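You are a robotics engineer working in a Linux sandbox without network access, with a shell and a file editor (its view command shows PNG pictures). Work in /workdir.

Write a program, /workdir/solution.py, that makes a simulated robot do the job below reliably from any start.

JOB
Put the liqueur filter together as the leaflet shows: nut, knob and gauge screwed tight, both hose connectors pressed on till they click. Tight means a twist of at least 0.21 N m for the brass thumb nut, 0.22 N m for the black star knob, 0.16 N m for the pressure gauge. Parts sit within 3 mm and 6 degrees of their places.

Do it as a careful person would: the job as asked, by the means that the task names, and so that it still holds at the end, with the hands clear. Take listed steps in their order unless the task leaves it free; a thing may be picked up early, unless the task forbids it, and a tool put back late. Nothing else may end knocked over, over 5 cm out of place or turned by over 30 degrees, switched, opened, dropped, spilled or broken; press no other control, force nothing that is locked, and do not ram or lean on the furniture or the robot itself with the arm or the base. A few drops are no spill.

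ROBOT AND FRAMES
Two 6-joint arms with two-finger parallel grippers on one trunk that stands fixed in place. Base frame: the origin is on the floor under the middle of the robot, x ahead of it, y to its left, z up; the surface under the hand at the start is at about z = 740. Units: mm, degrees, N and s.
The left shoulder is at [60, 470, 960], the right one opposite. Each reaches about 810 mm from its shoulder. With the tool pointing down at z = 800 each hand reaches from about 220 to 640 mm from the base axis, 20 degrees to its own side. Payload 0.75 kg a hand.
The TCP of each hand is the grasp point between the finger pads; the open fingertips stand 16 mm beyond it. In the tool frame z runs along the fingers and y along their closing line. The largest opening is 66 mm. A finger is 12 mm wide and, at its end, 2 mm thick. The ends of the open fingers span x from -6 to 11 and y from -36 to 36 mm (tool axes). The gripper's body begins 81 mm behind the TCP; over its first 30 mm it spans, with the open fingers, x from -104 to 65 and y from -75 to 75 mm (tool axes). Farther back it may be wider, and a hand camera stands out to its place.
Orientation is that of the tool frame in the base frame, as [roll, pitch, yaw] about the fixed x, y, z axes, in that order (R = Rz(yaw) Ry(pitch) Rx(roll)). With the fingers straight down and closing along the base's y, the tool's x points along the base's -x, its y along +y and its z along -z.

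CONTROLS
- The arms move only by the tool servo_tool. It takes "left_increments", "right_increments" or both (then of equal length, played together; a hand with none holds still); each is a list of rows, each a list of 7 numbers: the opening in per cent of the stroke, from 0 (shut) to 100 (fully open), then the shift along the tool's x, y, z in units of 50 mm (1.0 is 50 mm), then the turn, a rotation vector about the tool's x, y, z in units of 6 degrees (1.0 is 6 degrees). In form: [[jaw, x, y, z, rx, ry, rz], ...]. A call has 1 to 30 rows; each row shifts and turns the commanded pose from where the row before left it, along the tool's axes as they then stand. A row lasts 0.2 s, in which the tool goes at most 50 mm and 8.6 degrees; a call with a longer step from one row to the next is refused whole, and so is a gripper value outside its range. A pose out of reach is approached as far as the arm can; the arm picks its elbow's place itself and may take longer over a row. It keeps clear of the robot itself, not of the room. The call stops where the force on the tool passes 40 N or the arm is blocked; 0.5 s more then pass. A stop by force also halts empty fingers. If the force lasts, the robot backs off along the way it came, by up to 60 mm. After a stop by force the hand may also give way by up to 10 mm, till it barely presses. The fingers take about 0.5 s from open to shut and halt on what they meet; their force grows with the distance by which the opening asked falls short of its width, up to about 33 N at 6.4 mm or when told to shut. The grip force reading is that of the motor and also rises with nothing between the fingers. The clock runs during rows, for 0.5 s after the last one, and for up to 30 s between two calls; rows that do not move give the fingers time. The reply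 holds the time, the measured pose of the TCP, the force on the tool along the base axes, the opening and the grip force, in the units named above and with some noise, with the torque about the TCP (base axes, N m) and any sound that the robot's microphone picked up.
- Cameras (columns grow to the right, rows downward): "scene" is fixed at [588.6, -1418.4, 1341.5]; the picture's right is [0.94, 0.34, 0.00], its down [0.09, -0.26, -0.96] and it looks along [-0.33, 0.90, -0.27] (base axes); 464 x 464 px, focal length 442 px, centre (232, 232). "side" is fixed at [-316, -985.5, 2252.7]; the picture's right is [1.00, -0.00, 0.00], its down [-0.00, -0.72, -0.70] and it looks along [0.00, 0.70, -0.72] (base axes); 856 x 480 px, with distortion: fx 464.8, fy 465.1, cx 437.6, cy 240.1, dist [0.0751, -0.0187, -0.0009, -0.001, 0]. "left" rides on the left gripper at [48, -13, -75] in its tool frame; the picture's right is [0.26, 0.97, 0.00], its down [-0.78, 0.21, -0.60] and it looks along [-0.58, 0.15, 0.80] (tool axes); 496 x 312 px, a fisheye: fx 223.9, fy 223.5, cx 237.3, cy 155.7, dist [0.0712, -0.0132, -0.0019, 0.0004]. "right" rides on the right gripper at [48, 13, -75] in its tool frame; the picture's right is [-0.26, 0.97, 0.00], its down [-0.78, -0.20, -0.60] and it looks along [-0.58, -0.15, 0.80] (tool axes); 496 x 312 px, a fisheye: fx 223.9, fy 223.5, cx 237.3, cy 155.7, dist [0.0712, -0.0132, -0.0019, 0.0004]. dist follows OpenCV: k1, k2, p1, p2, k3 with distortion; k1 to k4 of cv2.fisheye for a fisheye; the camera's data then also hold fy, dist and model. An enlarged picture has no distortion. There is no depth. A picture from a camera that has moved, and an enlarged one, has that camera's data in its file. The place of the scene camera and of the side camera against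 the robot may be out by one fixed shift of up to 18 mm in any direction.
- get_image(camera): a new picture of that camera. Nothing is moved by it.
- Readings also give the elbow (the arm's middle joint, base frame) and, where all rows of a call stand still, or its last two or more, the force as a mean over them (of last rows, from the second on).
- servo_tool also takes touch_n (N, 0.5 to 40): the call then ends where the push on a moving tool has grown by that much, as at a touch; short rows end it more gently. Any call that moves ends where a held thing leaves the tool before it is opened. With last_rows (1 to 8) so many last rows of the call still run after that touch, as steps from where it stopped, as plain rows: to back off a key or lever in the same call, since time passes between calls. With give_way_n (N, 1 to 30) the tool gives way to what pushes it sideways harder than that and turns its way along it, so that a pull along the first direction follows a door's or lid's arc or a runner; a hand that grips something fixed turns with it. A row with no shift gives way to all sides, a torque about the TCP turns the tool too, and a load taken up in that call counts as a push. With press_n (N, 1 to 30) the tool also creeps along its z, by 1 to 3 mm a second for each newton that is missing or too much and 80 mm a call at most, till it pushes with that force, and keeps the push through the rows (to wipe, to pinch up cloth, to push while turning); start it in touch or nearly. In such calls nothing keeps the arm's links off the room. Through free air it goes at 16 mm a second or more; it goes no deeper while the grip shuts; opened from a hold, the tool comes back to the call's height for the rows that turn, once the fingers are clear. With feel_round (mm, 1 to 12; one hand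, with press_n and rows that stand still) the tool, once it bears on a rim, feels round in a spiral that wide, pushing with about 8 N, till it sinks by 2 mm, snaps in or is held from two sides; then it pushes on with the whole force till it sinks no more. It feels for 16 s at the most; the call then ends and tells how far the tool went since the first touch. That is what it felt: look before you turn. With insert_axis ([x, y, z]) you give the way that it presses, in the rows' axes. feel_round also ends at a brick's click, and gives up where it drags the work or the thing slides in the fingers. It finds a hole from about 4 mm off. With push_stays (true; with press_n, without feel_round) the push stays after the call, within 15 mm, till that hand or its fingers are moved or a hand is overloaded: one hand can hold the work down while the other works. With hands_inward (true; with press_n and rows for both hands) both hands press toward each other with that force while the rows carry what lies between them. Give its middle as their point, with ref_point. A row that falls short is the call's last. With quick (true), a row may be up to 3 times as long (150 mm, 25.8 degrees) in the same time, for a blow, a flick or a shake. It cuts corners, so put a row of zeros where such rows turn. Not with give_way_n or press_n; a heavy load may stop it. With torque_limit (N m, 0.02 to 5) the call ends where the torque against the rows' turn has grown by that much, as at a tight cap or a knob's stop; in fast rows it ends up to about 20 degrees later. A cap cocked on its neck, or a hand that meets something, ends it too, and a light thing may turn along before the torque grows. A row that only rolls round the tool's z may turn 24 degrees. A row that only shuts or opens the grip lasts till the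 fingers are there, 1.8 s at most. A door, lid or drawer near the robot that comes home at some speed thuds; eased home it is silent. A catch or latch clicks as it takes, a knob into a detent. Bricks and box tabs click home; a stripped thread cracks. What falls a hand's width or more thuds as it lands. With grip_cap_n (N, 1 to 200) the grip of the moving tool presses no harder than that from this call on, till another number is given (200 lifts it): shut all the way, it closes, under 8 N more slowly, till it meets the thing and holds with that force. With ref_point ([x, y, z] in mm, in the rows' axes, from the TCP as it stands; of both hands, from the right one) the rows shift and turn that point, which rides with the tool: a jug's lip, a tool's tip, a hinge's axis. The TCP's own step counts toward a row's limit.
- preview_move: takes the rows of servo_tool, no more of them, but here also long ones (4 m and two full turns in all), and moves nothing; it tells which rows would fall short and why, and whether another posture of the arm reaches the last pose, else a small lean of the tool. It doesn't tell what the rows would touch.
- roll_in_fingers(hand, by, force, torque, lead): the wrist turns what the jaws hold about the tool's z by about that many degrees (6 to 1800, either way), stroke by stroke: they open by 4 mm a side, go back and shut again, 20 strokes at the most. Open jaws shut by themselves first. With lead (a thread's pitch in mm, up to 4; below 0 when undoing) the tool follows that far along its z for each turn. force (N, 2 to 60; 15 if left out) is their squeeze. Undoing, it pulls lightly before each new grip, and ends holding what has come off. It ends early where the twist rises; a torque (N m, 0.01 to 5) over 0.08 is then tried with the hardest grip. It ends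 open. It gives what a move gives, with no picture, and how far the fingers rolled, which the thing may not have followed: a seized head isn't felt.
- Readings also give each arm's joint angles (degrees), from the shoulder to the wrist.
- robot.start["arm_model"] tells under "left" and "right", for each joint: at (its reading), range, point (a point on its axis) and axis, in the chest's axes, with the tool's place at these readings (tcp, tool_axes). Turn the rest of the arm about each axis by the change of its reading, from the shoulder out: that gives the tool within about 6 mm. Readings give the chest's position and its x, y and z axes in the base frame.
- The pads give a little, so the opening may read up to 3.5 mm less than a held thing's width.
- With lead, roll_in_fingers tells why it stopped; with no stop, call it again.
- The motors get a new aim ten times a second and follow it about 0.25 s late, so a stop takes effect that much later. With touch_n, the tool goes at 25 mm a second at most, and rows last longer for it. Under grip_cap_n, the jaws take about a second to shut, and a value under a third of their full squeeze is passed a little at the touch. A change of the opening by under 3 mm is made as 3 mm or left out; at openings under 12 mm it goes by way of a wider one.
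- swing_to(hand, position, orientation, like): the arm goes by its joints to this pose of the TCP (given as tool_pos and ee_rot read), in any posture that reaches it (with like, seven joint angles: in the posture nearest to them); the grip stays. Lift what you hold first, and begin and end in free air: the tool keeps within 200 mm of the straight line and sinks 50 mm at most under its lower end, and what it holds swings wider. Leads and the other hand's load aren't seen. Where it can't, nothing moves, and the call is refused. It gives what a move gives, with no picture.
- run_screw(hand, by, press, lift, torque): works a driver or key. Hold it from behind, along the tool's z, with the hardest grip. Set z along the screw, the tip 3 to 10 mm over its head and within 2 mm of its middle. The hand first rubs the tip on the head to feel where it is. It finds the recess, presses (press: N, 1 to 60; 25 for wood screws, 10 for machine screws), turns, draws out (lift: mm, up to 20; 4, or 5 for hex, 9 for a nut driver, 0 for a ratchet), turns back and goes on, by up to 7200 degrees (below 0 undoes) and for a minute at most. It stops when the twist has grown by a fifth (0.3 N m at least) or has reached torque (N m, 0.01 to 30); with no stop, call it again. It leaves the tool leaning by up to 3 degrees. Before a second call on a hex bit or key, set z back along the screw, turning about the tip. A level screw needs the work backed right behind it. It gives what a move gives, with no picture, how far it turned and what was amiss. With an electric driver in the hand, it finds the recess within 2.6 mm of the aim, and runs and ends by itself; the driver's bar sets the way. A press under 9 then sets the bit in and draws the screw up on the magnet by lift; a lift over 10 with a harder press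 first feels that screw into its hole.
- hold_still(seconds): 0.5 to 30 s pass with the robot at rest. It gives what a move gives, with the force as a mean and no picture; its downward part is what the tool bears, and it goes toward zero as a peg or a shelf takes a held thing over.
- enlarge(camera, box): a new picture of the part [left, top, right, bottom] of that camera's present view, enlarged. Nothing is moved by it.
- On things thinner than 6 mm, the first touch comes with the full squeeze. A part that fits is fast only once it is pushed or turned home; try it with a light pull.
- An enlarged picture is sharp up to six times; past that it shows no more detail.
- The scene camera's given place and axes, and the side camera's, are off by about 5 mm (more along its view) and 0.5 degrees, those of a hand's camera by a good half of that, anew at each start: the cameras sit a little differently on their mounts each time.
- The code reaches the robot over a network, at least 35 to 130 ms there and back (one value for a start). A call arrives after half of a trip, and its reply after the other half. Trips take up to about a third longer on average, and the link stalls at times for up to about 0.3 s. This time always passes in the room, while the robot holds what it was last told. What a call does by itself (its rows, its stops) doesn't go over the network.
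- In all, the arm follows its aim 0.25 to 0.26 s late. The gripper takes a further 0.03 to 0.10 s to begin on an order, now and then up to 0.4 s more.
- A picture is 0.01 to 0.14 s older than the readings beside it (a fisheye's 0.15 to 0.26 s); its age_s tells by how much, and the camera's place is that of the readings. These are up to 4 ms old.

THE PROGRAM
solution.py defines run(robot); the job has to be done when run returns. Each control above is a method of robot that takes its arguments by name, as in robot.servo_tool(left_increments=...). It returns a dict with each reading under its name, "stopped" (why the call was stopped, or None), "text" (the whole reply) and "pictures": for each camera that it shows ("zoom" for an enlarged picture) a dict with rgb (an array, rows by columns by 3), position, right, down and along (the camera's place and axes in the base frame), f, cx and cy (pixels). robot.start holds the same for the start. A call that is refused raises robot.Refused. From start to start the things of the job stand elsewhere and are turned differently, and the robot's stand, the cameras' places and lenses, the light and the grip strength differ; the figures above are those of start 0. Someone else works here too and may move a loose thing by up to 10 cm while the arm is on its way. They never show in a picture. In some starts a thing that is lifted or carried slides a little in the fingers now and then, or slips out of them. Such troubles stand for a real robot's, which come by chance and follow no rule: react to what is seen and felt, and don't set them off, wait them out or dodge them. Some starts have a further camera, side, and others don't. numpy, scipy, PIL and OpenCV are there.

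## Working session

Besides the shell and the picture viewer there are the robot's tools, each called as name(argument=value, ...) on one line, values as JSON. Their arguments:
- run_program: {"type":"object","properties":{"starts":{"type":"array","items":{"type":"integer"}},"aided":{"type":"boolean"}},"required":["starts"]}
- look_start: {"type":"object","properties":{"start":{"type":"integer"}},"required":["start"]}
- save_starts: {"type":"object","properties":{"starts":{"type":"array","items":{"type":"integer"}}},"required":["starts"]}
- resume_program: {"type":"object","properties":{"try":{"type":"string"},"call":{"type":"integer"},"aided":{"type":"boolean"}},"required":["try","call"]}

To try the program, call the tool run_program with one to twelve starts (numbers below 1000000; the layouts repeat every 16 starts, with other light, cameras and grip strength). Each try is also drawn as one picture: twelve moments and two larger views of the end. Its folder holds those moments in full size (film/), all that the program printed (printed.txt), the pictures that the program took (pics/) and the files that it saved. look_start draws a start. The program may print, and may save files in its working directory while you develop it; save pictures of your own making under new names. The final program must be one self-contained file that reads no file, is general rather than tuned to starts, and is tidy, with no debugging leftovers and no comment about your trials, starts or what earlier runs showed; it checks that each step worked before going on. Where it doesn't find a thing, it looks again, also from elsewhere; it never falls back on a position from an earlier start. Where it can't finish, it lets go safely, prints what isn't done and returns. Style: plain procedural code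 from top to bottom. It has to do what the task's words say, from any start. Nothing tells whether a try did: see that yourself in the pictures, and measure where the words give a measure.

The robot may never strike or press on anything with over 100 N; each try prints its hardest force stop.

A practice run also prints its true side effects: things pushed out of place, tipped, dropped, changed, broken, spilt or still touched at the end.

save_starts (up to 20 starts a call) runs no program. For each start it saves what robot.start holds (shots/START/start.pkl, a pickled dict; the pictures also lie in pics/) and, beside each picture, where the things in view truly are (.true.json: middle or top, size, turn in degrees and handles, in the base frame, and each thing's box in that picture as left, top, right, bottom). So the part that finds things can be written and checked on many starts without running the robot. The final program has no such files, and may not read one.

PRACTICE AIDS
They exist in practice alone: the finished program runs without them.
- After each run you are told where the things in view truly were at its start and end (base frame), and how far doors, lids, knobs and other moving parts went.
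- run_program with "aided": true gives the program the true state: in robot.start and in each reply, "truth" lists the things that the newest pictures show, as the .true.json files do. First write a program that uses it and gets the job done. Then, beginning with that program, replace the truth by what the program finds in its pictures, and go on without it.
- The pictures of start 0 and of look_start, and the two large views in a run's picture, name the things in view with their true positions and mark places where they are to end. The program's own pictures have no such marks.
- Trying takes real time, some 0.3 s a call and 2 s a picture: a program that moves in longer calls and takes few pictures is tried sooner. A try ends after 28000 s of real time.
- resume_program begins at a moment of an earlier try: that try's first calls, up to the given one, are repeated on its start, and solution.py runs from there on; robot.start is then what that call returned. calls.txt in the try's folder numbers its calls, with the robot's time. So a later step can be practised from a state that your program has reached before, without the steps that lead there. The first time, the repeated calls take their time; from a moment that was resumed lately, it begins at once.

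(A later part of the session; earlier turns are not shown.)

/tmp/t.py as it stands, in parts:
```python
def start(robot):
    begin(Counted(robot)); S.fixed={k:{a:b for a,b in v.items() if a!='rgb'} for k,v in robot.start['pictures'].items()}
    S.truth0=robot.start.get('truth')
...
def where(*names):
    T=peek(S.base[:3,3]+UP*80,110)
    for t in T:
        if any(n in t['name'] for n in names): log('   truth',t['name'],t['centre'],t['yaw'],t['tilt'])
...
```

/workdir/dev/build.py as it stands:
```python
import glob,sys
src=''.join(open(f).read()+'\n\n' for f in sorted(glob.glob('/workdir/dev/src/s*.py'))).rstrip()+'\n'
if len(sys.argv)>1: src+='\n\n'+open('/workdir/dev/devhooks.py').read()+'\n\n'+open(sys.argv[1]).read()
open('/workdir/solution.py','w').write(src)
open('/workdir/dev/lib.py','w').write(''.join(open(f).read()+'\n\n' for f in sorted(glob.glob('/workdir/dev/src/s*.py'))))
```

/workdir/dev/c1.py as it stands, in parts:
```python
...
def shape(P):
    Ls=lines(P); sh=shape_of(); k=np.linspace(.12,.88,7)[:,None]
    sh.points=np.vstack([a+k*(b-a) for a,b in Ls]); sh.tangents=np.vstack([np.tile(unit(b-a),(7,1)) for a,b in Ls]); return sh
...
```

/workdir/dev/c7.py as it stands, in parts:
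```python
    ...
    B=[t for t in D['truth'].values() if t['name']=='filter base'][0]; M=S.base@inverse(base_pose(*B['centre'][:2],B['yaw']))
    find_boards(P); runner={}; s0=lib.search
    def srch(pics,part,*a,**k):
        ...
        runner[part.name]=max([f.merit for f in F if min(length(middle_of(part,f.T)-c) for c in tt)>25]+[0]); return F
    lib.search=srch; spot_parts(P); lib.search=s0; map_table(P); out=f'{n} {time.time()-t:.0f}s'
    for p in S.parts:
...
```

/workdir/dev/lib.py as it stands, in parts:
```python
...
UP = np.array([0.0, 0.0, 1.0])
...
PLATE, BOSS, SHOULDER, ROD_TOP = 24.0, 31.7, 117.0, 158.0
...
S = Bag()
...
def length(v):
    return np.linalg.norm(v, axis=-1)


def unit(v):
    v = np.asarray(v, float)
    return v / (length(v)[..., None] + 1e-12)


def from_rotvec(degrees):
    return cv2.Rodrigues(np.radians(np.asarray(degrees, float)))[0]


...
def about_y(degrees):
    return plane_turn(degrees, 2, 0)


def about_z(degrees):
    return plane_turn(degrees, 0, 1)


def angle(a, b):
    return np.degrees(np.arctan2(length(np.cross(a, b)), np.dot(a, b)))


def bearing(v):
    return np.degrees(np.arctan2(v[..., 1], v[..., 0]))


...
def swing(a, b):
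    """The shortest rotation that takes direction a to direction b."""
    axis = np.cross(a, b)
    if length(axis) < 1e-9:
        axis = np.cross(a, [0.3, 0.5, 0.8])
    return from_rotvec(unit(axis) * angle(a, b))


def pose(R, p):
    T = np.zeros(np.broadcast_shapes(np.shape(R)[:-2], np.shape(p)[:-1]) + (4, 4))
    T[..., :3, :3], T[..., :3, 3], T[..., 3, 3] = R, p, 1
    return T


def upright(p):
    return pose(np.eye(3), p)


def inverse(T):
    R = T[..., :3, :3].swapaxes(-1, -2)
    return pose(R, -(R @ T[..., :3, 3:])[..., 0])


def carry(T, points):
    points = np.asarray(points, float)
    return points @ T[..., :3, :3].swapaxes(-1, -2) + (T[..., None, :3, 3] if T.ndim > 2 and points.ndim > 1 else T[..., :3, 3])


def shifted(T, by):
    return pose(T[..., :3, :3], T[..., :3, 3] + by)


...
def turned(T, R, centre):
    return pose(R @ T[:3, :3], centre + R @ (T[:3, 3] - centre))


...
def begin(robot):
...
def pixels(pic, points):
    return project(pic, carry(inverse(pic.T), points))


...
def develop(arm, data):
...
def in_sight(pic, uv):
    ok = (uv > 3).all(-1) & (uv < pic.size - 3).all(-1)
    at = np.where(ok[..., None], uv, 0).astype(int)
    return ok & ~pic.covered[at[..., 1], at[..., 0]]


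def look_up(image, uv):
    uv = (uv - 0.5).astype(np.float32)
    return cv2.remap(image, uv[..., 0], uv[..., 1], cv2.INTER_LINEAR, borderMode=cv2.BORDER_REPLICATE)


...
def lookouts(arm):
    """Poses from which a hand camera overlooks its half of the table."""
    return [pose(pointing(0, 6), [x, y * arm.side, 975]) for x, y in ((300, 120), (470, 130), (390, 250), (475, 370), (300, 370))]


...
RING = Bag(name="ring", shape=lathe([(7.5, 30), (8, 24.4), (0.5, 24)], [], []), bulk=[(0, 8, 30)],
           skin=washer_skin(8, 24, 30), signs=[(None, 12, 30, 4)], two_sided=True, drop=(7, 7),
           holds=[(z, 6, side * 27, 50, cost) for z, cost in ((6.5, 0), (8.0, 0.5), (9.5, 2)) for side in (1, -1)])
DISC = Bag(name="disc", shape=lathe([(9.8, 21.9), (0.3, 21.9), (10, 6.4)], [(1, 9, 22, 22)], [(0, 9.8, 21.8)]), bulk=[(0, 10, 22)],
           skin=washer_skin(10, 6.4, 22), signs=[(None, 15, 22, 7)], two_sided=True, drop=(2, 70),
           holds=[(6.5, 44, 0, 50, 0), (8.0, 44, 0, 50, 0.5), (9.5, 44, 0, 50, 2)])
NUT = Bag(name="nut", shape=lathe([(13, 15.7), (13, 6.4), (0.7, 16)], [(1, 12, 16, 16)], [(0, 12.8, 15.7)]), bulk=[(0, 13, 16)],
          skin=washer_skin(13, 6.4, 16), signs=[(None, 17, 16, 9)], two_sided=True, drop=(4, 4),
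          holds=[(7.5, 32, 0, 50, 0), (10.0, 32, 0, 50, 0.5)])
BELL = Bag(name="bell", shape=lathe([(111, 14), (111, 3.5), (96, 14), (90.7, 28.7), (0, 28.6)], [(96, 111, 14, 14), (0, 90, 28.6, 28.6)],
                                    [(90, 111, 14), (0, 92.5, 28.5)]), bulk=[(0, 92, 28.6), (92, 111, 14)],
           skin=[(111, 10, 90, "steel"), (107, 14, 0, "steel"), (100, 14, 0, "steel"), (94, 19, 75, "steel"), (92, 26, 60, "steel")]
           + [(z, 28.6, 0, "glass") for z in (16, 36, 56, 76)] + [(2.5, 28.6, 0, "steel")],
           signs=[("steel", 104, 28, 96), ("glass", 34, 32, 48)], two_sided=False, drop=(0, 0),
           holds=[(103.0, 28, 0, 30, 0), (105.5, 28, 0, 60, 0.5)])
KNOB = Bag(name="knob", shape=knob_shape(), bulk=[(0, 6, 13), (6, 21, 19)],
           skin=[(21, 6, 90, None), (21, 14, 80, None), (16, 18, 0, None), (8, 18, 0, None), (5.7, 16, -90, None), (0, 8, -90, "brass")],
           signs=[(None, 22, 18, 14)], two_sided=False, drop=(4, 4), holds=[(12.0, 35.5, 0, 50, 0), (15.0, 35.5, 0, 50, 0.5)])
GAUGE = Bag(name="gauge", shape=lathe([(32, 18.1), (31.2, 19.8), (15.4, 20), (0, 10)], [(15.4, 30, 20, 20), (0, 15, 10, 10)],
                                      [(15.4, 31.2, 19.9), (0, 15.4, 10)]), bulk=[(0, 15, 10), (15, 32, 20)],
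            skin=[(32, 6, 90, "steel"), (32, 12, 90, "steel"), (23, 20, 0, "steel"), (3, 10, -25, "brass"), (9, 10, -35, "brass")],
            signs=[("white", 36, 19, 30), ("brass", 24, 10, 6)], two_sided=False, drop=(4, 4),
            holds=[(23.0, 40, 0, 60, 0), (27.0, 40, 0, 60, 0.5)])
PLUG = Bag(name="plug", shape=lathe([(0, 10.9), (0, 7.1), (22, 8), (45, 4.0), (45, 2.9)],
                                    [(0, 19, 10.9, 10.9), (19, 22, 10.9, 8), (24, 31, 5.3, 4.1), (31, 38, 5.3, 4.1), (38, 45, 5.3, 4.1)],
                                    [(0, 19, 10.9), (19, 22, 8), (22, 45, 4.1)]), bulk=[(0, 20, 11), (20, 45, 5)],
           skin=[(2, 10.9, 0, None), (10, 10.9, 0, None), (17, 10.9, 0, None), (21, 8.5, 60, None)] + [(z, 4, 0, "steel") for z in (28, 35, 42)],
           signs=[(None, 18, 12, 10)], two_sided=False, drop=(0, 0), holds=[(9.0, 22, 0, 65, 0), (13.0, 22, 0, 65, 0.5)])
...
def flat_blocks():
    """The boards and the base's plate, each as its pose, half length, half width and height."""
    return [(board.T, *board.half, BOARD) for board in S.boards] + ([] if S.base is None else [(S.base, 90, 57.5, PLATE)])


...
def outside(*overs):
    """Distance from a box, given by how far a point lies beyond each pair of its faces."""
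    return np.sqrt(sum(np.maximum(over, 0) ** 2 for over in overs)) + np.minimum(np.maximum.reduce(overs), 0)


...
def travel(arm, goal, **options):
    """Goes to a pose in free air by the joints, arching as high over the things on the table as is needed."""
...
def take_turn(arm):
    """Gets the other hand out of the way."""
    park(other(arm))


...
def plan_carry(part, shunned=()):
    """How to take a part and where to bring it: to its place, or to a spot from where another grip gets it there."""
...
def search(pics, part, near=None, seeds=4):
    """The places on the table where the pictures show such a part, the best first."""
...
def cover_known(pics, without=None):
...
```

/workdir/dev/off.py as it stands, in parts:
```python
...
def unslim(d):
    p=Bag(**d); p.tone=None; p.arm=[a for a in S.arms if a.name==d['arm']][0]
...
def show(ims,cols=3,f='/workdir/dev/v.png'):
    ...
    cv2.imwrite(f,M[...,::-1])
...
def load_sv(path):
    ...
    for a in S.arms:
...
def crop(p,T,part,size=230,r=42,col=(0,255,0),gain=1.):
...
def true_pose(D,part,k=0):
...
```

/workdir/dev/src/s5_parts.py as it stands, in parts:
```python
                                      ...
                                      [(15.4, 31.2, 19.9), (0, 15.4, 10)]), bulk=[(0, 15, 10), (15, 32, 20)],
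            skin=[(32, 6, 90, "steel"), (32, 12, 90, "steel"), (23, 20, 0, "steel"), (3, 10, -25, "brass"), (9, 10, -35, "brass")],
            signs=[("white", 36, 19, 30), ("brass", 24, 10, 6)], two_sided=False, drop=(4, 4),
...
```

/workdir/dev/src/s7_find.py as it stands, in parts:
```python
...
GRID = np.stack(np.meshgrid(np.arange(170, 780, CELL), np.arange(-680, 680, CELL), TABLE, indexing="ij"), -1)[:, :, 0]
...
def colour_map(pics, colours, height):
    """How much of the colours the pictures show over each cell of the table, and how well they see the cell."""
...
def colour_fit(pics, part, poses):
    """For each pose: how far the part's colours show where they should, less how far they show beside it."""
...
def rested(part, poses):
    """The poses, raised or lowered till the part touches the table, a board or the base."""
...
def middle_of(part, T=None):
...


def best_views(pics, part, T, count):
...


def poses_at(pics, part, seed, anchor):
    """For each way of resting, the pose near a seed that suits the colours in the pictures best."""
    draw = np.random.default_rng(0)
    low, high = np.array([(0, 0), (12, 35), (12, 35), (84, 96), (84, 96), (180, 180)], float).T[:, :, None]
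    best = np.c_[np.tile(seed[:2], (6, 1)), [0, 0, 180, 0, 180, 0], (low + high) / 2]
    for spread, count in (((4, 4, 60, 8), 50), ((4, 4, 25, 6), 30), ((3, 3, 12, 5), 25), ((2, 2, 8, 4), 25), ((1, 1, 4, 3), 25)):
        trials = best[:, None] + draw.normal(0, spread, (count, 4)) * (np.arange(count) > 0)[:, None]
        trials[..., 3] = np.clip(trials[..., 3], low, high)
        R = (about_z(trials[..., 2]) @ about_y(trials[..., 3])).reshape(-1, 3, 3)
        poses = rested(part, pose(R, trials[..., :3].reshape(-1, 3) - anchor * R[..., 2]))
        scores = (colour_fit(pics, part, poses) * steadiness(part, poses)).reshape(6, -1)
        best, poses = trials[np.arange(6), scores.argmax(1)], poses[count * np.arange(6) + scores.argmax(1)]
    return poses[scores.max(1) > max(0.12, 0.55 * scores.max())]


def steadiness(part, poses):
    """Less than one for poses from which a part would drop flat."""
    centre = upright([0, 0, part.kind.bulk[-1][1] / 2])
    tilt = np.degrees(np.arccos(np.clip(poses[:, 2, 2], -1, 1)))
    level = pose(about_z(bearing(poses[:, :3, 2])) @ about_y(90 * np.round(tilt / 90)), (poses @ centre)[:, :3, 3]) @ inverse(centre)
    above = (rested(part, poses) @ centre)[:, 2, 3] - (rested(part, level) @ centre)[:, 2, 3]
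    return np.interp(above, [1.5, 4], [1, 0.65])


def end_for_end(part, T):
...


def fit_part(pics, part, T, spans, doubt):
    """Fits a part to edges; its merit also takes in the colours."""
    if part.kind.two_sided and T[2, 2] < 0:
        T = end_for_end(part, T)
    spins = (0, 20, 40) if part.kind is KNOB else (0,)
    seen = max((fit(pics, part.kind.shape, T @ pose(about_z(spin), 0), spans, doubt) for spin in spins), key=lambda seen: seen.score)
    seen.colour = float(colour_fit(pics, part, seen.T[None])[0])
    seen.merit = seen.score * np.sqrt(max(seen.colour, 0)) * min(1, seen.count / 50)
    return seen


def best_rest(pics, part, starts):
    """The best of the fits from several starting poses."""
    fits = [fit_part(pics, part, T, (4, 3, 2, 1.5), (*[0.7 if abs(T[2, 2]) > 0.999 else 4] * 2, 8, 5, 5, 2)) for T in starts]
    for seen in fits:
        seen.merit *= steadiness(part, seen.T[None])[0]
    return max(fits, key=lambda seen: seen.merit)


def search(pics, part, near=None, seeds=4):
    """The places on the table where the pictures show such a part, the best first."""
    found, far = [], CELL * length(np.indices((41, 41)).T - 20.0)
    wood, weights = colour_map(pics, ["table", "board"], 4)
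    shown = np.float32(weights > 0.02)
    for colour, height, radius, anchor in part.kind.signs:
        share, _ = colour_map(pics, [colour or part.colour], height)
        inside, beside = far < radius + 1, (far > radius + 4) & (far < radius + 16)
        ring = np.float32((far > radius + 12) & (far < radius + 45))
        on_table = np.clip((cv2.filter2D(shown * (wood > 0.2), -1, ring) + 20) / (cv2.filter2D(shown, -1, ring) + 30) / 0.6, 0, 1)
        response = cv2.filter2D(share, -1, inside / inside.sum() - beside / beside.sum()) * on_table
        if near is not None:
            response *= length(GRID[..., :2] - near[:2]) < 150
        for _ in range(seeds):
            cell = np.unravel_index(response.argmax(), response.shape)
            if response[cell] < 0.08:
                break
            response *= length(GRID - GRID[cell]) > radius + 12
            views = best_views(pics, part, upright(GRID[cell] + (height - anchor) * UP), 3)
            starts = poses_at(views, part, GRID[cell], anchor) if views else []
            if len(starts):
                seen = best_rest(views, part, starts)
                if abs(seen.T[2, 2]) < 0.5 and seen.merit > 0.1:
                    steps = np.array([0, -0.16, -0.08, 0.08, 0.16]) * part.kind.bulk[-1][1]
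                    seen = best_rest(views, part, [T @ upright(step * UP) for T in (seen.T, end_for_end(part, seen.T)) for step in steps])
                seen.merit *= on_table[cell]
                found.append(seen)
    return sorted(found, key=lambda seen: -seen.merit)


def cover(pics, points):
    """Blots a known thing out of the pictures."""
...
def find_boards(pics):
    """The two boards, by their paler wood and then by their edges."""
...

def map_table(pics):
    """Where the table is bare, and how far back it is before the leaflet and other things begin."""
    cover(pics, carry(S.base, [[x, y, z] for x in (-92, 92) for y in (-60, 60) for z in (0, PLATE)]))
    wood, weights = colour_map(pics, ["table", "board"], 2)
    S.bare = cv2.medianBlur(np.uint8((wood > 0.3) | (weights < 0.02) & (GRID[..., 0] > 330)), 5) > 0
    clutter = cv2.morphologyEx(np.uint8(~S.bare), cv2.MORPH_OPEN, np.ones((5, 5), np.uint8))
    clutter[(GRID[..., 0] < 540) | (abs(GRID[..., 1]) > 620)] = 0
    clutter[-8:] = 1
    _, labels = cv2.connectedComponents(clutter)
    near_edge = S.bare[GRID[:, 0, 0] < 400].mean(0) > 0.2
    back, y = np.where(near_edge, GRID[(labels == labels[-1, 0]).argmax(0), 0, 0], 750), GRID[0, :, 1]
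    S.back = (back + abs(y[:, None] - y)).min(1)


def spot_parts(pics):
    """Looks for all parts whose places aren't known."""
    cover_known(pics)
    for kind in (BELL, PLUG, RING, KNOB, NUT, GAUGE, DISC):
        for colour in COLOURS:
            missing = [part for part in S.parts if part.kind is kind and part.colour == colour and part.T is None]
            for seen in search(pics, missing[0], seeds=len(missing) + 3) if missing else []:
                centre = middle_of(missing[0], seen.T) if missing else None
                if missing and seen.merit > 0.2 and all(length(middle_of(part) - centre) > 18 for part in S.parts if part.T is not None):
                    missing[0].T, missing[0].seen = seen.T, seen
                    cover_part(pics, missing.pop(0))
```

View /workdir/dev/v.png

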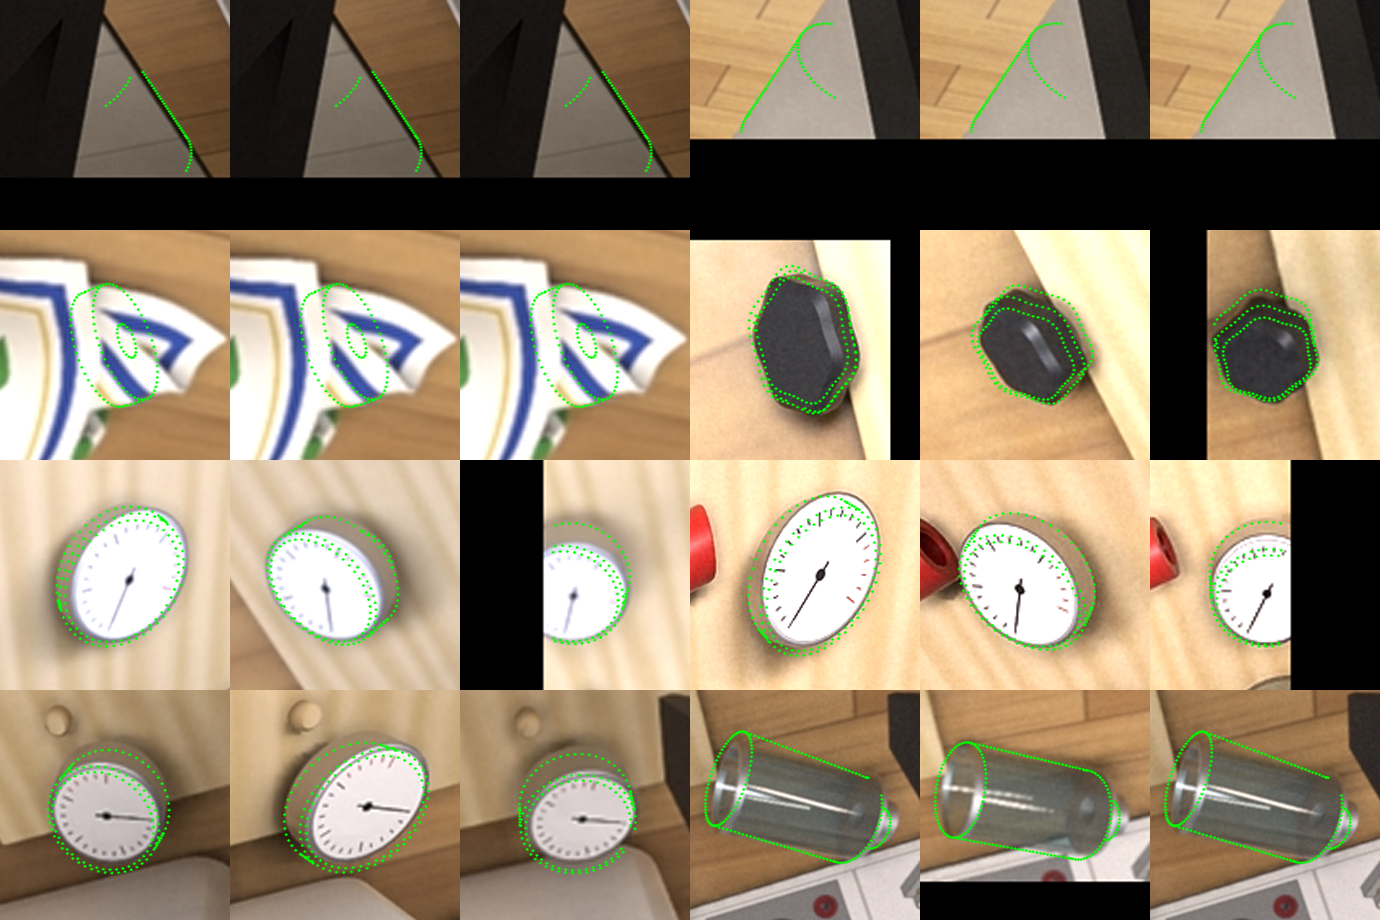

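```bash
cd /workdir; python3 - <<'E'
s=open('dev/src/s7_find.py').read()
a=s.index('def best_rest'); b=s.index('def search')
s=s[:a]+'''def best_rest(pics, part, starts):
    """The best fit from several starting poses and from others close to the most promising of them."""
    def attempt(T):
        seen = fit_part(pics, part, T, (4, 3, 2, 1.5), (*[0.5 if abs(T[2, 2]) > 0.9999 else 4] * 2, 8, 5, 5, 2))
        seen.start, seen.merit = T, seen.merit * steadiness(part, seen.T[None])[0]
        return seen

    draw, height = np.random.default_rng(0), part.kind.bulk[-1][1]
    fits = sorted(map(attempt, starts), key=lambda seen: -seen.merit)[:4]
    for k, seen in enumerate(fits):
        for n in range(9 if 0.08 < fits[0].merit < 2.5 * seen.merit else 0):
            T, centre = fits[k].T, middle_of(part, fits[k].T)
            if abs(seen.start[2, 2]) > 0.9999:
                T = turned(T, swing(T[:3, 2], seen.start[:3, 2]), centre)
            elif abs(T[2, 2]) > 0.5:
                T = turned(T, from_rotvec(draw.normal(0, 8, 3)), centre)
            else:
                T = (end_for_end(part, T) if n % 3 == 0 else T) @ upright(draw.normal(0, 0.08 * height) * UP)
            T = rested(part, shifted(T, draw.normal(0, 2.5, 3))[None])[0]
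            fits[k] = max(fits[k], attempt(T), key=lambda seen: seen.merit)
            if fits[k].score > 0.6:
                break
    return max(fits, key=lambda seen: seen.merit)


'''+s[b:]
s=s.replace('''                if abs(seen.T[2, 2]) < 0.5 and seen.merit > 0.1:
                    steps = np.array([0, -0.16, -0.08, 0.08, 0.16]) * part.kind.bulk[-1][1]
                    seen = best_rest(views, part, [T @ upright(step * UP) for T in (seen.T, end_for_end(part, seen.T)) for step in steps])
''','')
s=s.replace("min(1, seen.count / 50)","min(1, seen.count / (0.9 * len(part.kind.shape.points) + 20))")
open('dev/src/s7_find.py','w').write(s)
s=open('dev/src/s5_parts.py').read()
s=s.replace('''[(32, 6, 90, "steel"), (32, 12, 90, "steel"), (23, 20, 0, "steel"),''','''[(32, 9, 90, "steel"), (32, 16.5, 90, "steel"), (32, 18, 90, "steel"), (25, 20, 5, "steel"),''')
open('dev/src/s5_parts.py','w').write(s)
E
python3 dev/build.py; cd dev; (python3 c7.py 16 17 18 19 20 21 > /tmp/a & python3 c7.py 23 24 25 26 28 30 31 >/tmp/b; wait; cat /tmp/a /tmp/b)
```

```text
16 15s rico:39/0(4,-2,-9) diwh:45/33 gawh:56/28
17 17s diwh:55/31 gawh:36/24
18 17s diwh:41/29 disk:32/0(2,-1,-6) gawh:57/21
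19 16s diwh:70/38 gawh:56/24
20 18s diwh:59/35 knbl:25/10(2,-1,-31) gawh:55/24
21 17s gawh:60/21
23 16s diwh:60/30 gawh:52/23
24 19s diwh:60/20 gawh:46/23(2,1,8)
25 17s gawh:60/21
26 18s diwh:64/34 gawh:59/24
28 20s diwh:50/30 gawh:52/26
30 15s best:30/17 gawh:56/23
31 19s diwh:57/22 knbl:43/9(7,1,4) gawh:44/23(6,1,0) plre:28/10
```

```bash
cd /workdir; sed -i 's/(12, 35), (12, 35)/(7, 35), (7, 35)/' dev/src/s7_find.py; python3 dev/build.py; cd dev; cat > c10.py <<'E'
from off import *
D=load_sv(f'sv/20.pkl'); P=[unslim(d) for d in D['survey']]; find_boards(P); part=S.parts[10]
T,tilt=true_pose(D,part); c=middle_of(part,T); V=best_views(P,part,T,3); print(c,[carry(inverse(b.T),c) for b in S.boards],[bearing(b.T[:,0]) for b in S.boards])
F=[]
for h in range(0,360,15):
    R=about_z(h)@about_y(31); T1=pose(R,c-R[:,2]*10.5)
    f=fit_part(V,part,T1,(4,3,2,1.5),(4,4,8,3,3,2)); F.append(f)
F.sort(key=lambda f:-f.score)
for f in F[:3]: print(f.score,f.colour,bearing(f.T[:3,2]),angle(f.T[:3,2],UP),middle_of(part,f.T),steadiness(part,f.T[None]),middle_of(part,rested(part,f.T[None])[0]))
for T in poses_at(V,part,GRID[np.unravel_index(length(GRID-c).argmin(),GRID.shape[:2])],14): print(bearing(T[:3,2]),angle(T[:3,2],UP),middle_of(part,T),colour_fit(V,part,T[None]))
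show([crop(p,F[0].T,part,400,gain=1.6) for p in V])
E
python3 c10.py
```

```text
[ 405.43 -367.22  755.  ] [array([ -73.79, -585.75,   14.99]), array([-75.06, -94.97,  15.  ])] [np.float64(0.46440147749866095), np.float64(0.5124033530621256)]
0.5625054394309773 0.6965669945047279 -89.16093932210475 31.57114512670791 [ 405.43 -368.2   753.95] [1.] [ 405.43 -368.2   755.72]
0.5607835631322684 0.7078377112634036 -87.86185181960579 31.483786459009302 [ 405.39 -368.22  753.94] [1.] [ 405.39 -368.22  755.74]
0.541564041803569 0.6973919173838893 -89.71894416324753 31.598519460588047 [ 405.36 -368.17  754.05] [1.] [ 405.36 -368.17  755.74]
0.0 0.0 [ 403.75 -369.86  753.5 ] [0.72]
110.8246003211583 18.215927254884917 [ 404.58 -373.15  754.04] [0.71]
118.87372245928042 20.21122417370094 [ 405.07 -373.    754.34] [0.72]
81.94581719199786 92.1653097103959 [ 402.82 -369.92  759.38] [0.67]
-173.70833850665986 88.32213191487102 [ 408.01 -367.77  759.12] [0.68]
```

View /workdir/dev/v.png

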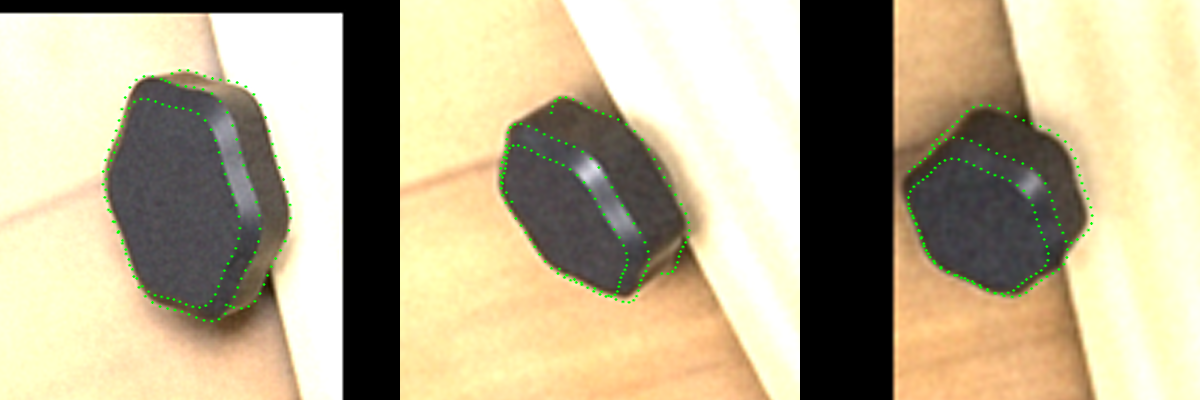

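```bash
cd /workdir; python3 - <<'E'
s=open('dev/src/s7_find.py').read()
a=s.index('def poses_at'); b=s.index('def steadiness')
s=s[:a]+'''def off_the_edge(point):
    """The heading that leads away from the nearest edge of a board or of the base."""
    edges = [(abs(outside(*over)), bearing(T[:3, k] * np.sign(local[k])))
             for T, *half, _ in flat_blocks() for local in [carry(inverse(T), point)]
             for over in [abs(local[:2]) - half] for k in [over.argmax()]]
    return min(edges)[1]


def poses_at(pics, part, seed, anchor):
    """For each way of resting, the pose near a seed that suits the colours in the pictures best."""
    draw, edge = np.random.default_rng(0), off_the_edge(seed)
    ways = [(0, 0, 0, 0), (7, 20, edge, 0.1), (20, 35, edge, 0.1), (7, 35, 0, 1), (84, 96, 0, 1), (84, 96, 180, 1), (180, 180, 0, 0)]
    low, high, heading, freedom = np.array(ways, float).T[:, :, None]
    best, each = np.c_[np.tile(seed[:2], (len(ways), 1)), heading, (low + high) / 2], np.arange(len(ways))
    for spread, count in (((4, 4, 60, 8), 50), ((4, 4, 25, 6), 30), ((3, 3, 12, 5), 25), ((2, 2, 8, 4), 25), ((1, 1, 4, 3), 25)):
        x, y, way, tilt = (draw.normal(0, spread, (count, 4)) * (np.arange(count) > 0)[:, None]).T
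        trials = np.stack([best[:, :1] + x, best[:, 1:2] + y, best[:, 2:3] + freedom * way, np.clip(best[:, 3:] + tilt, low, high)], -1)
        R = (about_z(trials[..., 2]) @ about_y(trials[..., 3])).reshape(-1, 3, 3)
        poses = rested(part, pose(R, trials[..., :3].reshape(-1, 3) - anchor * R[..., 2]))
        scores = (colour_fit(pics, part, poses) * steadiness(part, poses)).reshape(len(ways), -1)
        best, poses = trials[each, scores.argmax(1)], poses[count * each + scores.argmax(1)]
    return poses[scores.max(1) > max(0.12, 0.55 * scores.max())]


'''+s[b:]
open('dev/src/s7_find.py','w').write(s)
E
python3 dev/build.py; cd dev; (python3 c7.py 16 17 18 19 20 21 > /tmp/a & python3 c7.py 23 24 25 26 28 30 31 >/tmp/b; wait; cat /tmp/a /tmp/b)
cat > c11.py <<'E'
from off import *
import glob
ims=[]
for f in sorted(glob.glob('sv/w*.p'))[:12]:
    base,boards,Ts,bare,back=pickle.load(open(f,'rb')); D=load_sv(f.replace('w','')+'kl'); P=[unslim(d) for d in D['survey']]
    tot=0;ws=0
    for p in P:
        uv=pixels(p,GRID+UP*4); ok=in_sight(p,uv); w=ok*unit(p.T[:3,3]-GRID)[...,2]**8; tot=tot+look_up(p.rgb,uv)*w[...,None]; ws=ws+w
    im=(tot/(ws[...,None]+1e-9)).astype(np.uint8); im[~bare]=im[~bare]*[1,.5,1]
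    for j,b in enumerate(back): im[int(np.clip((b-170)/4,0,len(im)-1)),j]=(0,255,0)
    ims.append(cv2.resize(im[::-1,::-1],None,fx=1.35,fy=1.35))
show(ims,3)
E
python3 c11.py
```

```text
16 15s rico:39/0(4,-2,-9) diwh:44/39 gawh:56/27
17 14s diwh:55/31 gawh:31/27
18 15s diwh:41/27 disk:32/0(3,-2,-9) gawh:57/20
19 13s diwh:70/38 gawh:55/24
20 14s diwh:61/35 gawh:55/24
21 15s
23 17s dibr:56/23 diwh:60/30 disk:42/0(2,0,-5) gawh:53/23
24 15s diwh:60/21 gawh:46/23
25 14s gawh:60/21
26 15s diwh:65/34 gawh:59/22
28 16s diwh:51/30 gawh:52/25
30 14s best:30/17 gawh:57/24
31 17s dibr:56/25 diwh:58/21 knbl:43/8(6,1,3) gawh:44/22 plre:28/10
```

View /workdir/dev/v.png

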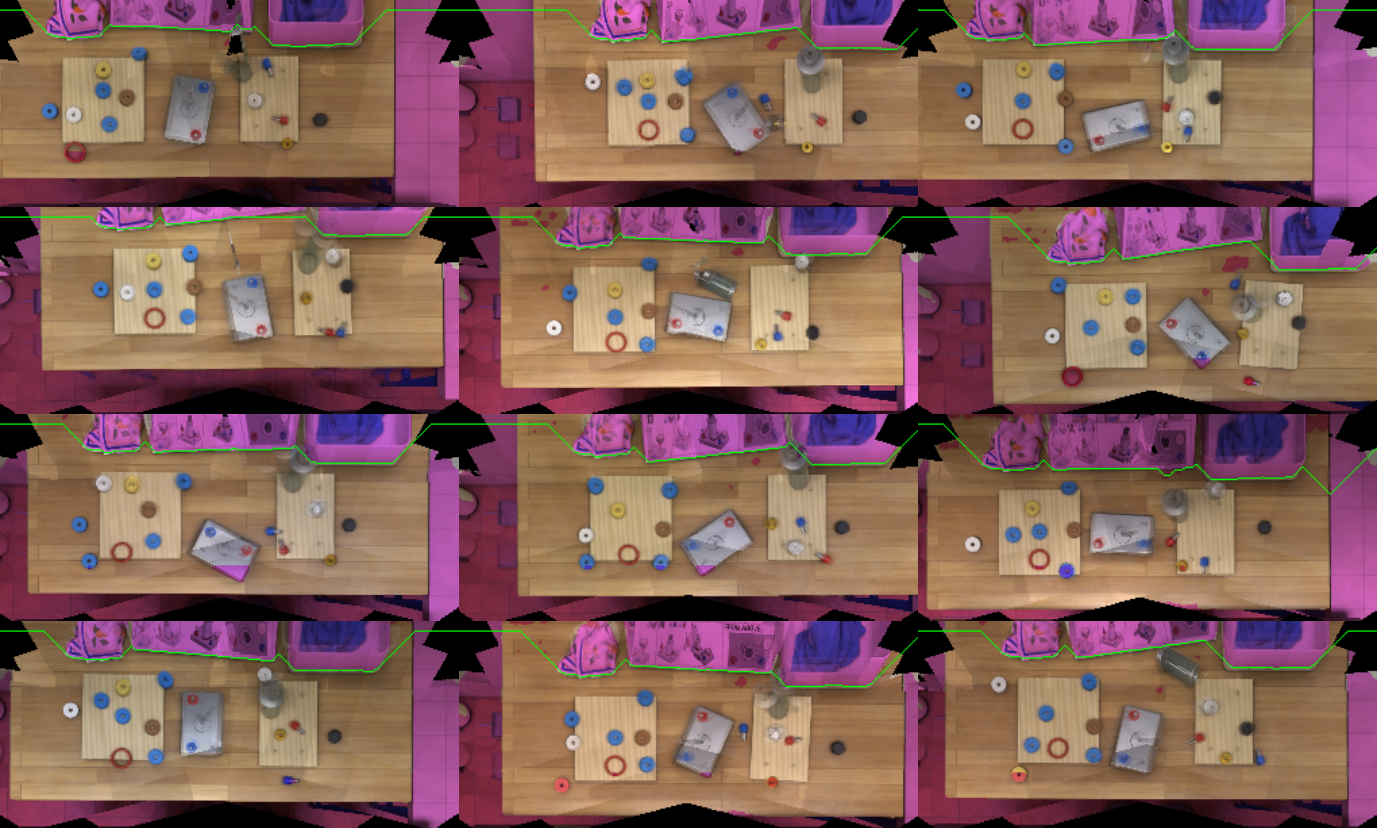

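```bash
cd /workdir; python3 - <<'E'
s=open('dev/src/s7_find.py').read()
s=s.replace('''    return np.interp(above, [1.5, 4], [1, 0.65])''','''    on_edge = part.kind.two_sided * (abs(tilt - 90) < 45)
    return np.interp(above, [1.5, 4], [1, 0.65]) * (1 - 0.4 * on_edge)''')
s=s.replace("(BELL, PLUG, RING, KNOB, NUT, GAUGE, DISC)","(BELL, PLUG, RING, KNOB, NUT, DISC, GAUGE)")
open('dev/src/s7_find.py','w').write(s)
E
python3 dev/build.py; cd dev; (python3 c7.py 16 17 18 19 20 21 > /tmp/a & python3 c7.py 23 24 25 26 28 30 31 >/tmp/b; wait; cat /tmp/a /tmp/b); cat world.py b5.py b6.py
```

```text
16 12s rico:39/0(4,-2,-9) diwh:44/26 gawh:56/27
17 13s diwh:55/25 gawh:31/27
18 15s diwh:41/22 disk:32/0(3,-2,-9) gawh:57/20
19 13s diwh:70/23 gawh:55/25
20 15s diwh:61/27 gawh:55/27
21 15s diwh:50/28 gawh:59/25
23 14s diwh:60/23 disk:42/0(2,0,-5)
24 15s diwh:60/21 gawh:46/23
25 15s diwh:60/21 gawh:60/21
26 15s diwh:65/27 gawh:59/22
28 16s diwh:51/23 gawh:52/25
30 13s best:30/17 gawh:57/21
31 15s diwh:58/21 knbl:43/8(6,1,3) gawh:44/22 plre:28/10
from off import *
import json,glob
def things(s):
    seen={}
    for f in glob.glob(f'/workdir/shots/{s}/pics/*.true.json'):
        for t in json.load(open(f))['things']: seen[(t['name'],tuple(t['centre']))]=t
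    return list(seen.values())
def setup(s,seed=0):
    rng=np.random.default_rng(seed)
    S.arms=[Bag(name=n,side=d,shoulder=np.array([60,470.*d,960]),fix=np.zeros(12),held=None) for n,d in zip(HANDS,(1,-1))]
    th=things(s); B=[t for t in th if t['name']=='filter base'][0]; S.base=base_pose(*B['centre'][:2],B['yaw']); S.parts=list_parts()
    S.boards=[Bag(T=upright([*t['centre'][:2],TABLE]),half=(125,t['size'][0]/2),pegs=[]) for t in th if 'board' in t['name']]
    for p in S.parts:
        c=[t for t in th if t['name']==p.name]
        if not c: continue
        t=c[0]; th.remove(t); a=rng.uniform(0,360)
        if 0<t['tilt']<60 and S.boards:
            b=min(S.boards,key=lambda b:abs(b.T[1,3]-t['centre'][1])); d=np.array(t['centre'][:2])-b.T[:2,3]; k=np.argmax(abs(d)-b.half); a=bearing(np.sign(d)*np.eye(2)[k])
        R=about_z(a)@about_y(t['tilt']); p.T=pose(R,t['centre']-R[:,2]*p.kind.bulk[-1][1]/2)
from world import *
import time
for s in range(16):
    setup(s); t=time.time(); out=''
    for p in S.parts:
        p.T=S.base@upright(p.place)
        if p.kind in (NUT,KNOB,GAUGE):
            room=surroundings(p); res=[]
            for arm in S.arms:
                for lean in range(-50,51,5):
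                    z,w=p.kind.holds[-1][:2]; R=pointing(0,lean); G=inverse(pose(R,[0,0,z]-R@[0,0,12]))
                    a,b=turning_arc(arm,room,shifted(p.T,3*UP),G,w); res.append((b-a,arm.name[0],lean))
            good=[r for r in res if r[0]>=36]
            first=min(good,key=lambda r:(abs(r[2]),-r[0])) if good else None
            out+=f' | {p.name.split()[-1]} {first} max {max(res)}'
    print(s,[int(length((carry(S.base,[*STUD,0])-a.shoulder)[:2])) for a in S.arms],out,round(time.time()-t,1))
from world import *
import time
for s in range(16):
    setup(s,int(sys.argv[1])); t=time.time(); out=''
    for p in S.parts:
        if p.T is None: out+=' ?'
        else:
          for k in range(3):
            try: b=plan_carry(p)
            except Trouble: out+=f' {p.kind.name}:NONE'; break
            out+=(f' {p.kind.name[:2]}:' if k==0 else '>')+f'{b.grip.arm.name[0].upper()}{b.grip.lean:.0f}'+('~' if b.stop is not None and b.stop[2,2]<.5 else '')
            if b.stop is None: out+=f'({b.cost:.0f})'; break
            p.T=b.stop
        p.T=S.base@upright(p.place)
    print(s,out,round(time.time()-t))
```

```bash
cd /workdir/dev; cat > c12.py <<'E'
from off import *
for n in ('16','17','20','19'):
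    D=load_sv(f'sv/{n}.pkl'); P=[unslim(d) for d in D['survey']]; S.base,S.boards,Ts,S.bare,S.back=pickle.load(open(f'sv/w{n}.p','rb'))
    for p,T in zip(S.parts,Ts): p.T=T
    g=S.parts[11]; cover_known(P,g)
    for f in search(P,g)[:3]: print(n,middle_of(g,f.T).round(),carry(inverse(S.base),middle_of(g,f.T)).round(),int(angle(f.T[:3,2],UP)),round(f.score,2),round(f.colour,2),f.count,round(f.merit,2), np.interp(f.T[1,3],GRID[0,:,1],S.back))
E
python3 c12.py
```

```text
16 [469. -81. 764.] [  53. -190.   24.] 2 0.64 0.77 422 0.56 696.6215384615697
16 [682. -50. 757.] [ 257. -122.   17.] 12 0.33 0.72 178 0.27 694.0
16 [ 734. -141.  760.] [ 324. -202.   20.] 80 0.36 0.75 136 0.18 646.0
17 [ 411. -263.  761.] [-77. -92.  21.] 92 0.5 0.38 298 0.31 694.0
17 [698. 150. 757.] [390.  94.  17.] 9 0.37 0.57 213 0.27 666.0
17 [ 716. -327.  759.] [ 141. -314.   19.] 91 0.28 0.61 295 0.22 690.7554782745817
20 [ 594. -339.  763.] [280. 192.  23.] 1 0.64 0.74 439 0.55 638.0
20 [695. -65. 760.] [ -6. 247.  20.] 82 0.34 0.74 252 0.27 678.0
20 [ 689. -197.  760.] [125. 262.  20.] 94 0.3 0.63 296 0.24 674.0
19 [ 609. -314.  765.] [  82. -277.   25.] 0 0.66 0.71 405 0.55 698.0
19 [ 800. -210.  761.] [ 290. -212.   21.] 79 0.32 0.78 160 0.25 750.0
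19 [747. 258. 758.] [331. 257.  18.] 9 0.32 0.57 414 0.24 718.0
```

```bash
cd /workdir; python3 - <<'E'
s=open('dev/src/s7_find.py').read()
s=s.replace('''        response = cv2.filter2D(share, -1, inside''','''        on_table *= np.where(GRID[..., 0] > S.back - 14, 0.6, 1)
        response = cv2.filter2D(share, -1, inside''')
a=s.index('def map_table'); b=s.index('def spot_parts')
s=s[:a]+'''def map_table(pics, least):
    """Where the table is bare, and how far back the leaflet and other things of at least that many cells across begin."""
    wood, weights = colour_map(pics, ["table", "board"], 2)
    S.bare = cv2.medianBlur(np.uint8((wood > 0.3) | (weights < 0.02) & (GRID[..., 0] > 330)), 5) > 0
    clutter = cv2.morphologyEx(np.uint8(~S.bare), cv2.MORPH_OPEN, np.ones((least, least), np.uint8))
    clutter[(GRID[..., 0] < 540) | (abs(GRID[..., 1]) > 620)] = 0
    clutter[-8:] = 1
    _, labels = cv2.connectedComponents(clutter)
    near_edge = S.bare[GRID[:, 0, 0] < 400].mean(0) > 0.2
    back, y = np.where(near_edge, GRID[(labels == labels[-1, 0]).argmax(0), 0, 0], 750), GRID[0, :, 1]
    S.back = (back + abs(y[:, None] - y)).min(1)


'''+s[b:]
s+='''

def overlook():
    """Enlarged pictures of the whole table, from both hands."""
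    pics = []
    for arm in S.arms[::-1]:
        take_turn(arm)
        for T in lookouts(arm):
            travel(arm, T)
            pics += [develop(arm, S.robot.enlarge(camera=arm.name, box=[u, 0, u + 200, 200])["pictures"]["zoom"]) for u in (40, 236)]
    return pics


def survey(pics):
    find_boards(pics)
    map_table(pics, 17)
    spot_parts(pics)
    cover(pics, carry(S.base, [[x, y, z] for x in (-92, 92) for y in (-60, 60) for z in (0, PLATE)]))
    map_table(pics, 5)
'''
open('dev/src/s7_find.py','w').write(s)
s=open('dev/c7.py').read()
s=s.replace("find_boards(P); runner","runner").replace("spot_parts(P); lib.search=s0; map_table(P);","survey(P); lib.search=s0;")
open('dev/c7.py','w').write(s)
E
python3 dev/build.py; cd dev; (python3 c7.py 16 17 18 19 20 21 > /tmp/a & python3 c7.py 23 24 25 26 28 30 31 >/tmp/b; wait; cat /tmp/a /tmp/b)
cat > b7.py <<'E'
from off import *
import time,glob
def world(n):
    D=load_sv(f'sv/{n}.pkl'); S.base,S.boards,Ts,S.bare,S.back=pickle.load(open(f'sv/w{n}.p','rb'))
    for p,T in zip(S.parts,Ts): p.T=T
    for a in S.arms: a.held=None
if __name__=='__main__':
  for n in sys.argv[1:] or [f[3:5] for f in sorted(glob.glob('sv/*.pkl'))]:
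    world(n); t=time.time(); out=''
    for p in S.parts:
        for k in range(3):
            try: b=plan_carry(p)
            except Trouble: out+=f' {p.kind.name}:NONE'+(f'[{bearing(p.T[:3,2]):.0f}]' if p.T[2,2]<.5 else ''); break
            out+=(f' {p.kind.name[:2]}:' if k==0 else '>')+f'{b.grip.arm.name[0].upper()}{b.grip.lean:.0f}'+('~' if b.stop is not None and b.stop[2,2]<.5 else '')
            if b.stop is None: out+=f'({b.cost:.0f})'; break
            p.T=b.stop
        p.T=S.base@upright(p.place)
    print(n,out,round(time.time()-t),flush=True)
E
(python3 b7.py 16 17 18 19 20 21 > /tmp/a & python3 b7.py 23 24 25 26 28 30 31 >/tmp/b; wait; cat /tmp/a /tmp/b)
```

```text
16 12s rico:39/0(4,-2,-9) diwh:44/23 gawh:56/30
17 13s gawh:31/24
18 14s diwh:41/22 disk:32/0(3,-2,-9) gawh:57/21
19 12s gawh:55/25
20 14s diwh:61/27 gawh:55/24
21 14s diwh:50/28
23 13s diwh:60/23 disk:42/0(2,0,-5)
24 14s diwh:60/21 gawh:46/23
25 13s diwh:60/21 gawh:60/22
26 14s diwh:65/27 gawh:59/31
28 14s diwh:51/23 gawh:52/27
30 13s best:30/13 gawh:57/20
31 14s knbl:43/8(6,1,3) gawh:44/26 plre:28/4
16  ring:NONE di:L25(3) di:L0(2) di:L0(3) di:L0(4) di:L0(3) di:L0(3) di:L0(3) nu:R-40(6) be:L-40(5) kn:R-40(4) ga:L-30(2) plug:NONE[76] pl:R-50(11) 6
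17  ring:NONE di:L-40(8) di:R-20(4) di:R-30(8) di:L-40(8) di:L-40(8) di:L-40(8) di:R0(3) nu:R-20(2) be:R0(0) kn:R0(0) gauge:NONE[94] pl:R-35(6) plug:NONE[-156] 7
18  ring:NONE di:L0(4) di:L-5(3) di:L0(3) di:L0(4) di:L0(4) di:L0(3) di:L-10(1) nu:L0(1) be:R-35(4) kn:R25(3) ga:R-20(1) plug:NONE[-27] plug:NONE[174] 5
19  ring:NONE di:L30(6) di:L30(5) di:L30(6) di:L-30(8) di:L30(8) di:L-30(8) di:L-30(8) nu:R5(1) be:R15(1) kn:R-10(1) ga:R0>L-30(2) pl:R-45(8) pl:R-40(8) 7
20  ring:NONE di:L20(6) di:L20(6) di:L-20(3) di:L-20(6) di:L20(6) di:L-20(6) di:L-40(6) nu:R10(2) bell:NONE[64] kn:R10(2) ga:R10(0) pl:R-50(10) plug:NONE[5] 6
21  ring:NONE di:L-40(6) di:R-15(4) di:L-35(8) di:L-35(8) di:R-30(8) di:L-40(7) di:R0(3) nu:R0(1) be:R0(0) kn:R0(0) ga:R10(0) plug:NONE[-106] plug:NONE[-28] 7
23  ring:NONE di:L0(3) di:L0(1) di:L0(2) di:L-10(2) di:L-10(2) di:L-10(2) di:L-15(3) nu:R-20(3) be:R15(1) kn:R5(1) ga:R-50(6) plug:NONE[24] pl:R60(12) 5
24  ring:NONE di:L-20(7) di:R20(7) di:L0>R0(2) di:L0>R-10(3) di:L-25(3) di:L-25(3) di:R10(2) nu:R0(1) be:R0(0) kn:R0(0) ga:R-5(0) pl:R-40(7) plug:NONE[-157] 7
25  ring:NONE di:L0(3) di:L0(5) di:L0(3) di:L0(4) di:L0(3) di:L0(3) di:L-30(4) nu:L15(3) be:R30(3) kn:R-25(2) ga:R10(1) plug:NONE[-44] pl:R-45(9) 5
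26  ring:NONE di:L0(4) di:L-15(4) di:L-20(4) di:L0(4) di:L0(3) di:L0(4) di:L0(4) nu:R-35(6) be:R-45(5) kn:R-35(4) ga:R20(1) pl:R-65~>L60(12) pl:R-45(10) 6
28  ring:NONE di:L-15(7) di:L-15(7) di:L-20(3) di:L-20(6) di:L-15(5) di:L-20(3) di:L5>R-10(3) nu:R-10(2) be:R10(0) kn:R0(0) ga:R-5(0) pl:R-30(6) plug:NONE[-179] 6
30  ring:NONE di:L5(4) di:L-5(3) di:L5(3) di:L-5(3) di:L10(5) di:L0(4) di:L-10(3) nu:R-15(2) bell:NONE[62] kn:R15(1) ga:R-5(0) pl:R-45(7) plug:NONE[14] 5
31  ring:NONE di:L-10(4) di:L-15(4) di:L10(3) di:L-10(3) di:L-10(3) di:L10(3) di:L10(2) nu:R0(1) be:R5(0) kn:R0(0) ga:R-5(0) plug:NONE[-167] pl:R45(8) 5
```

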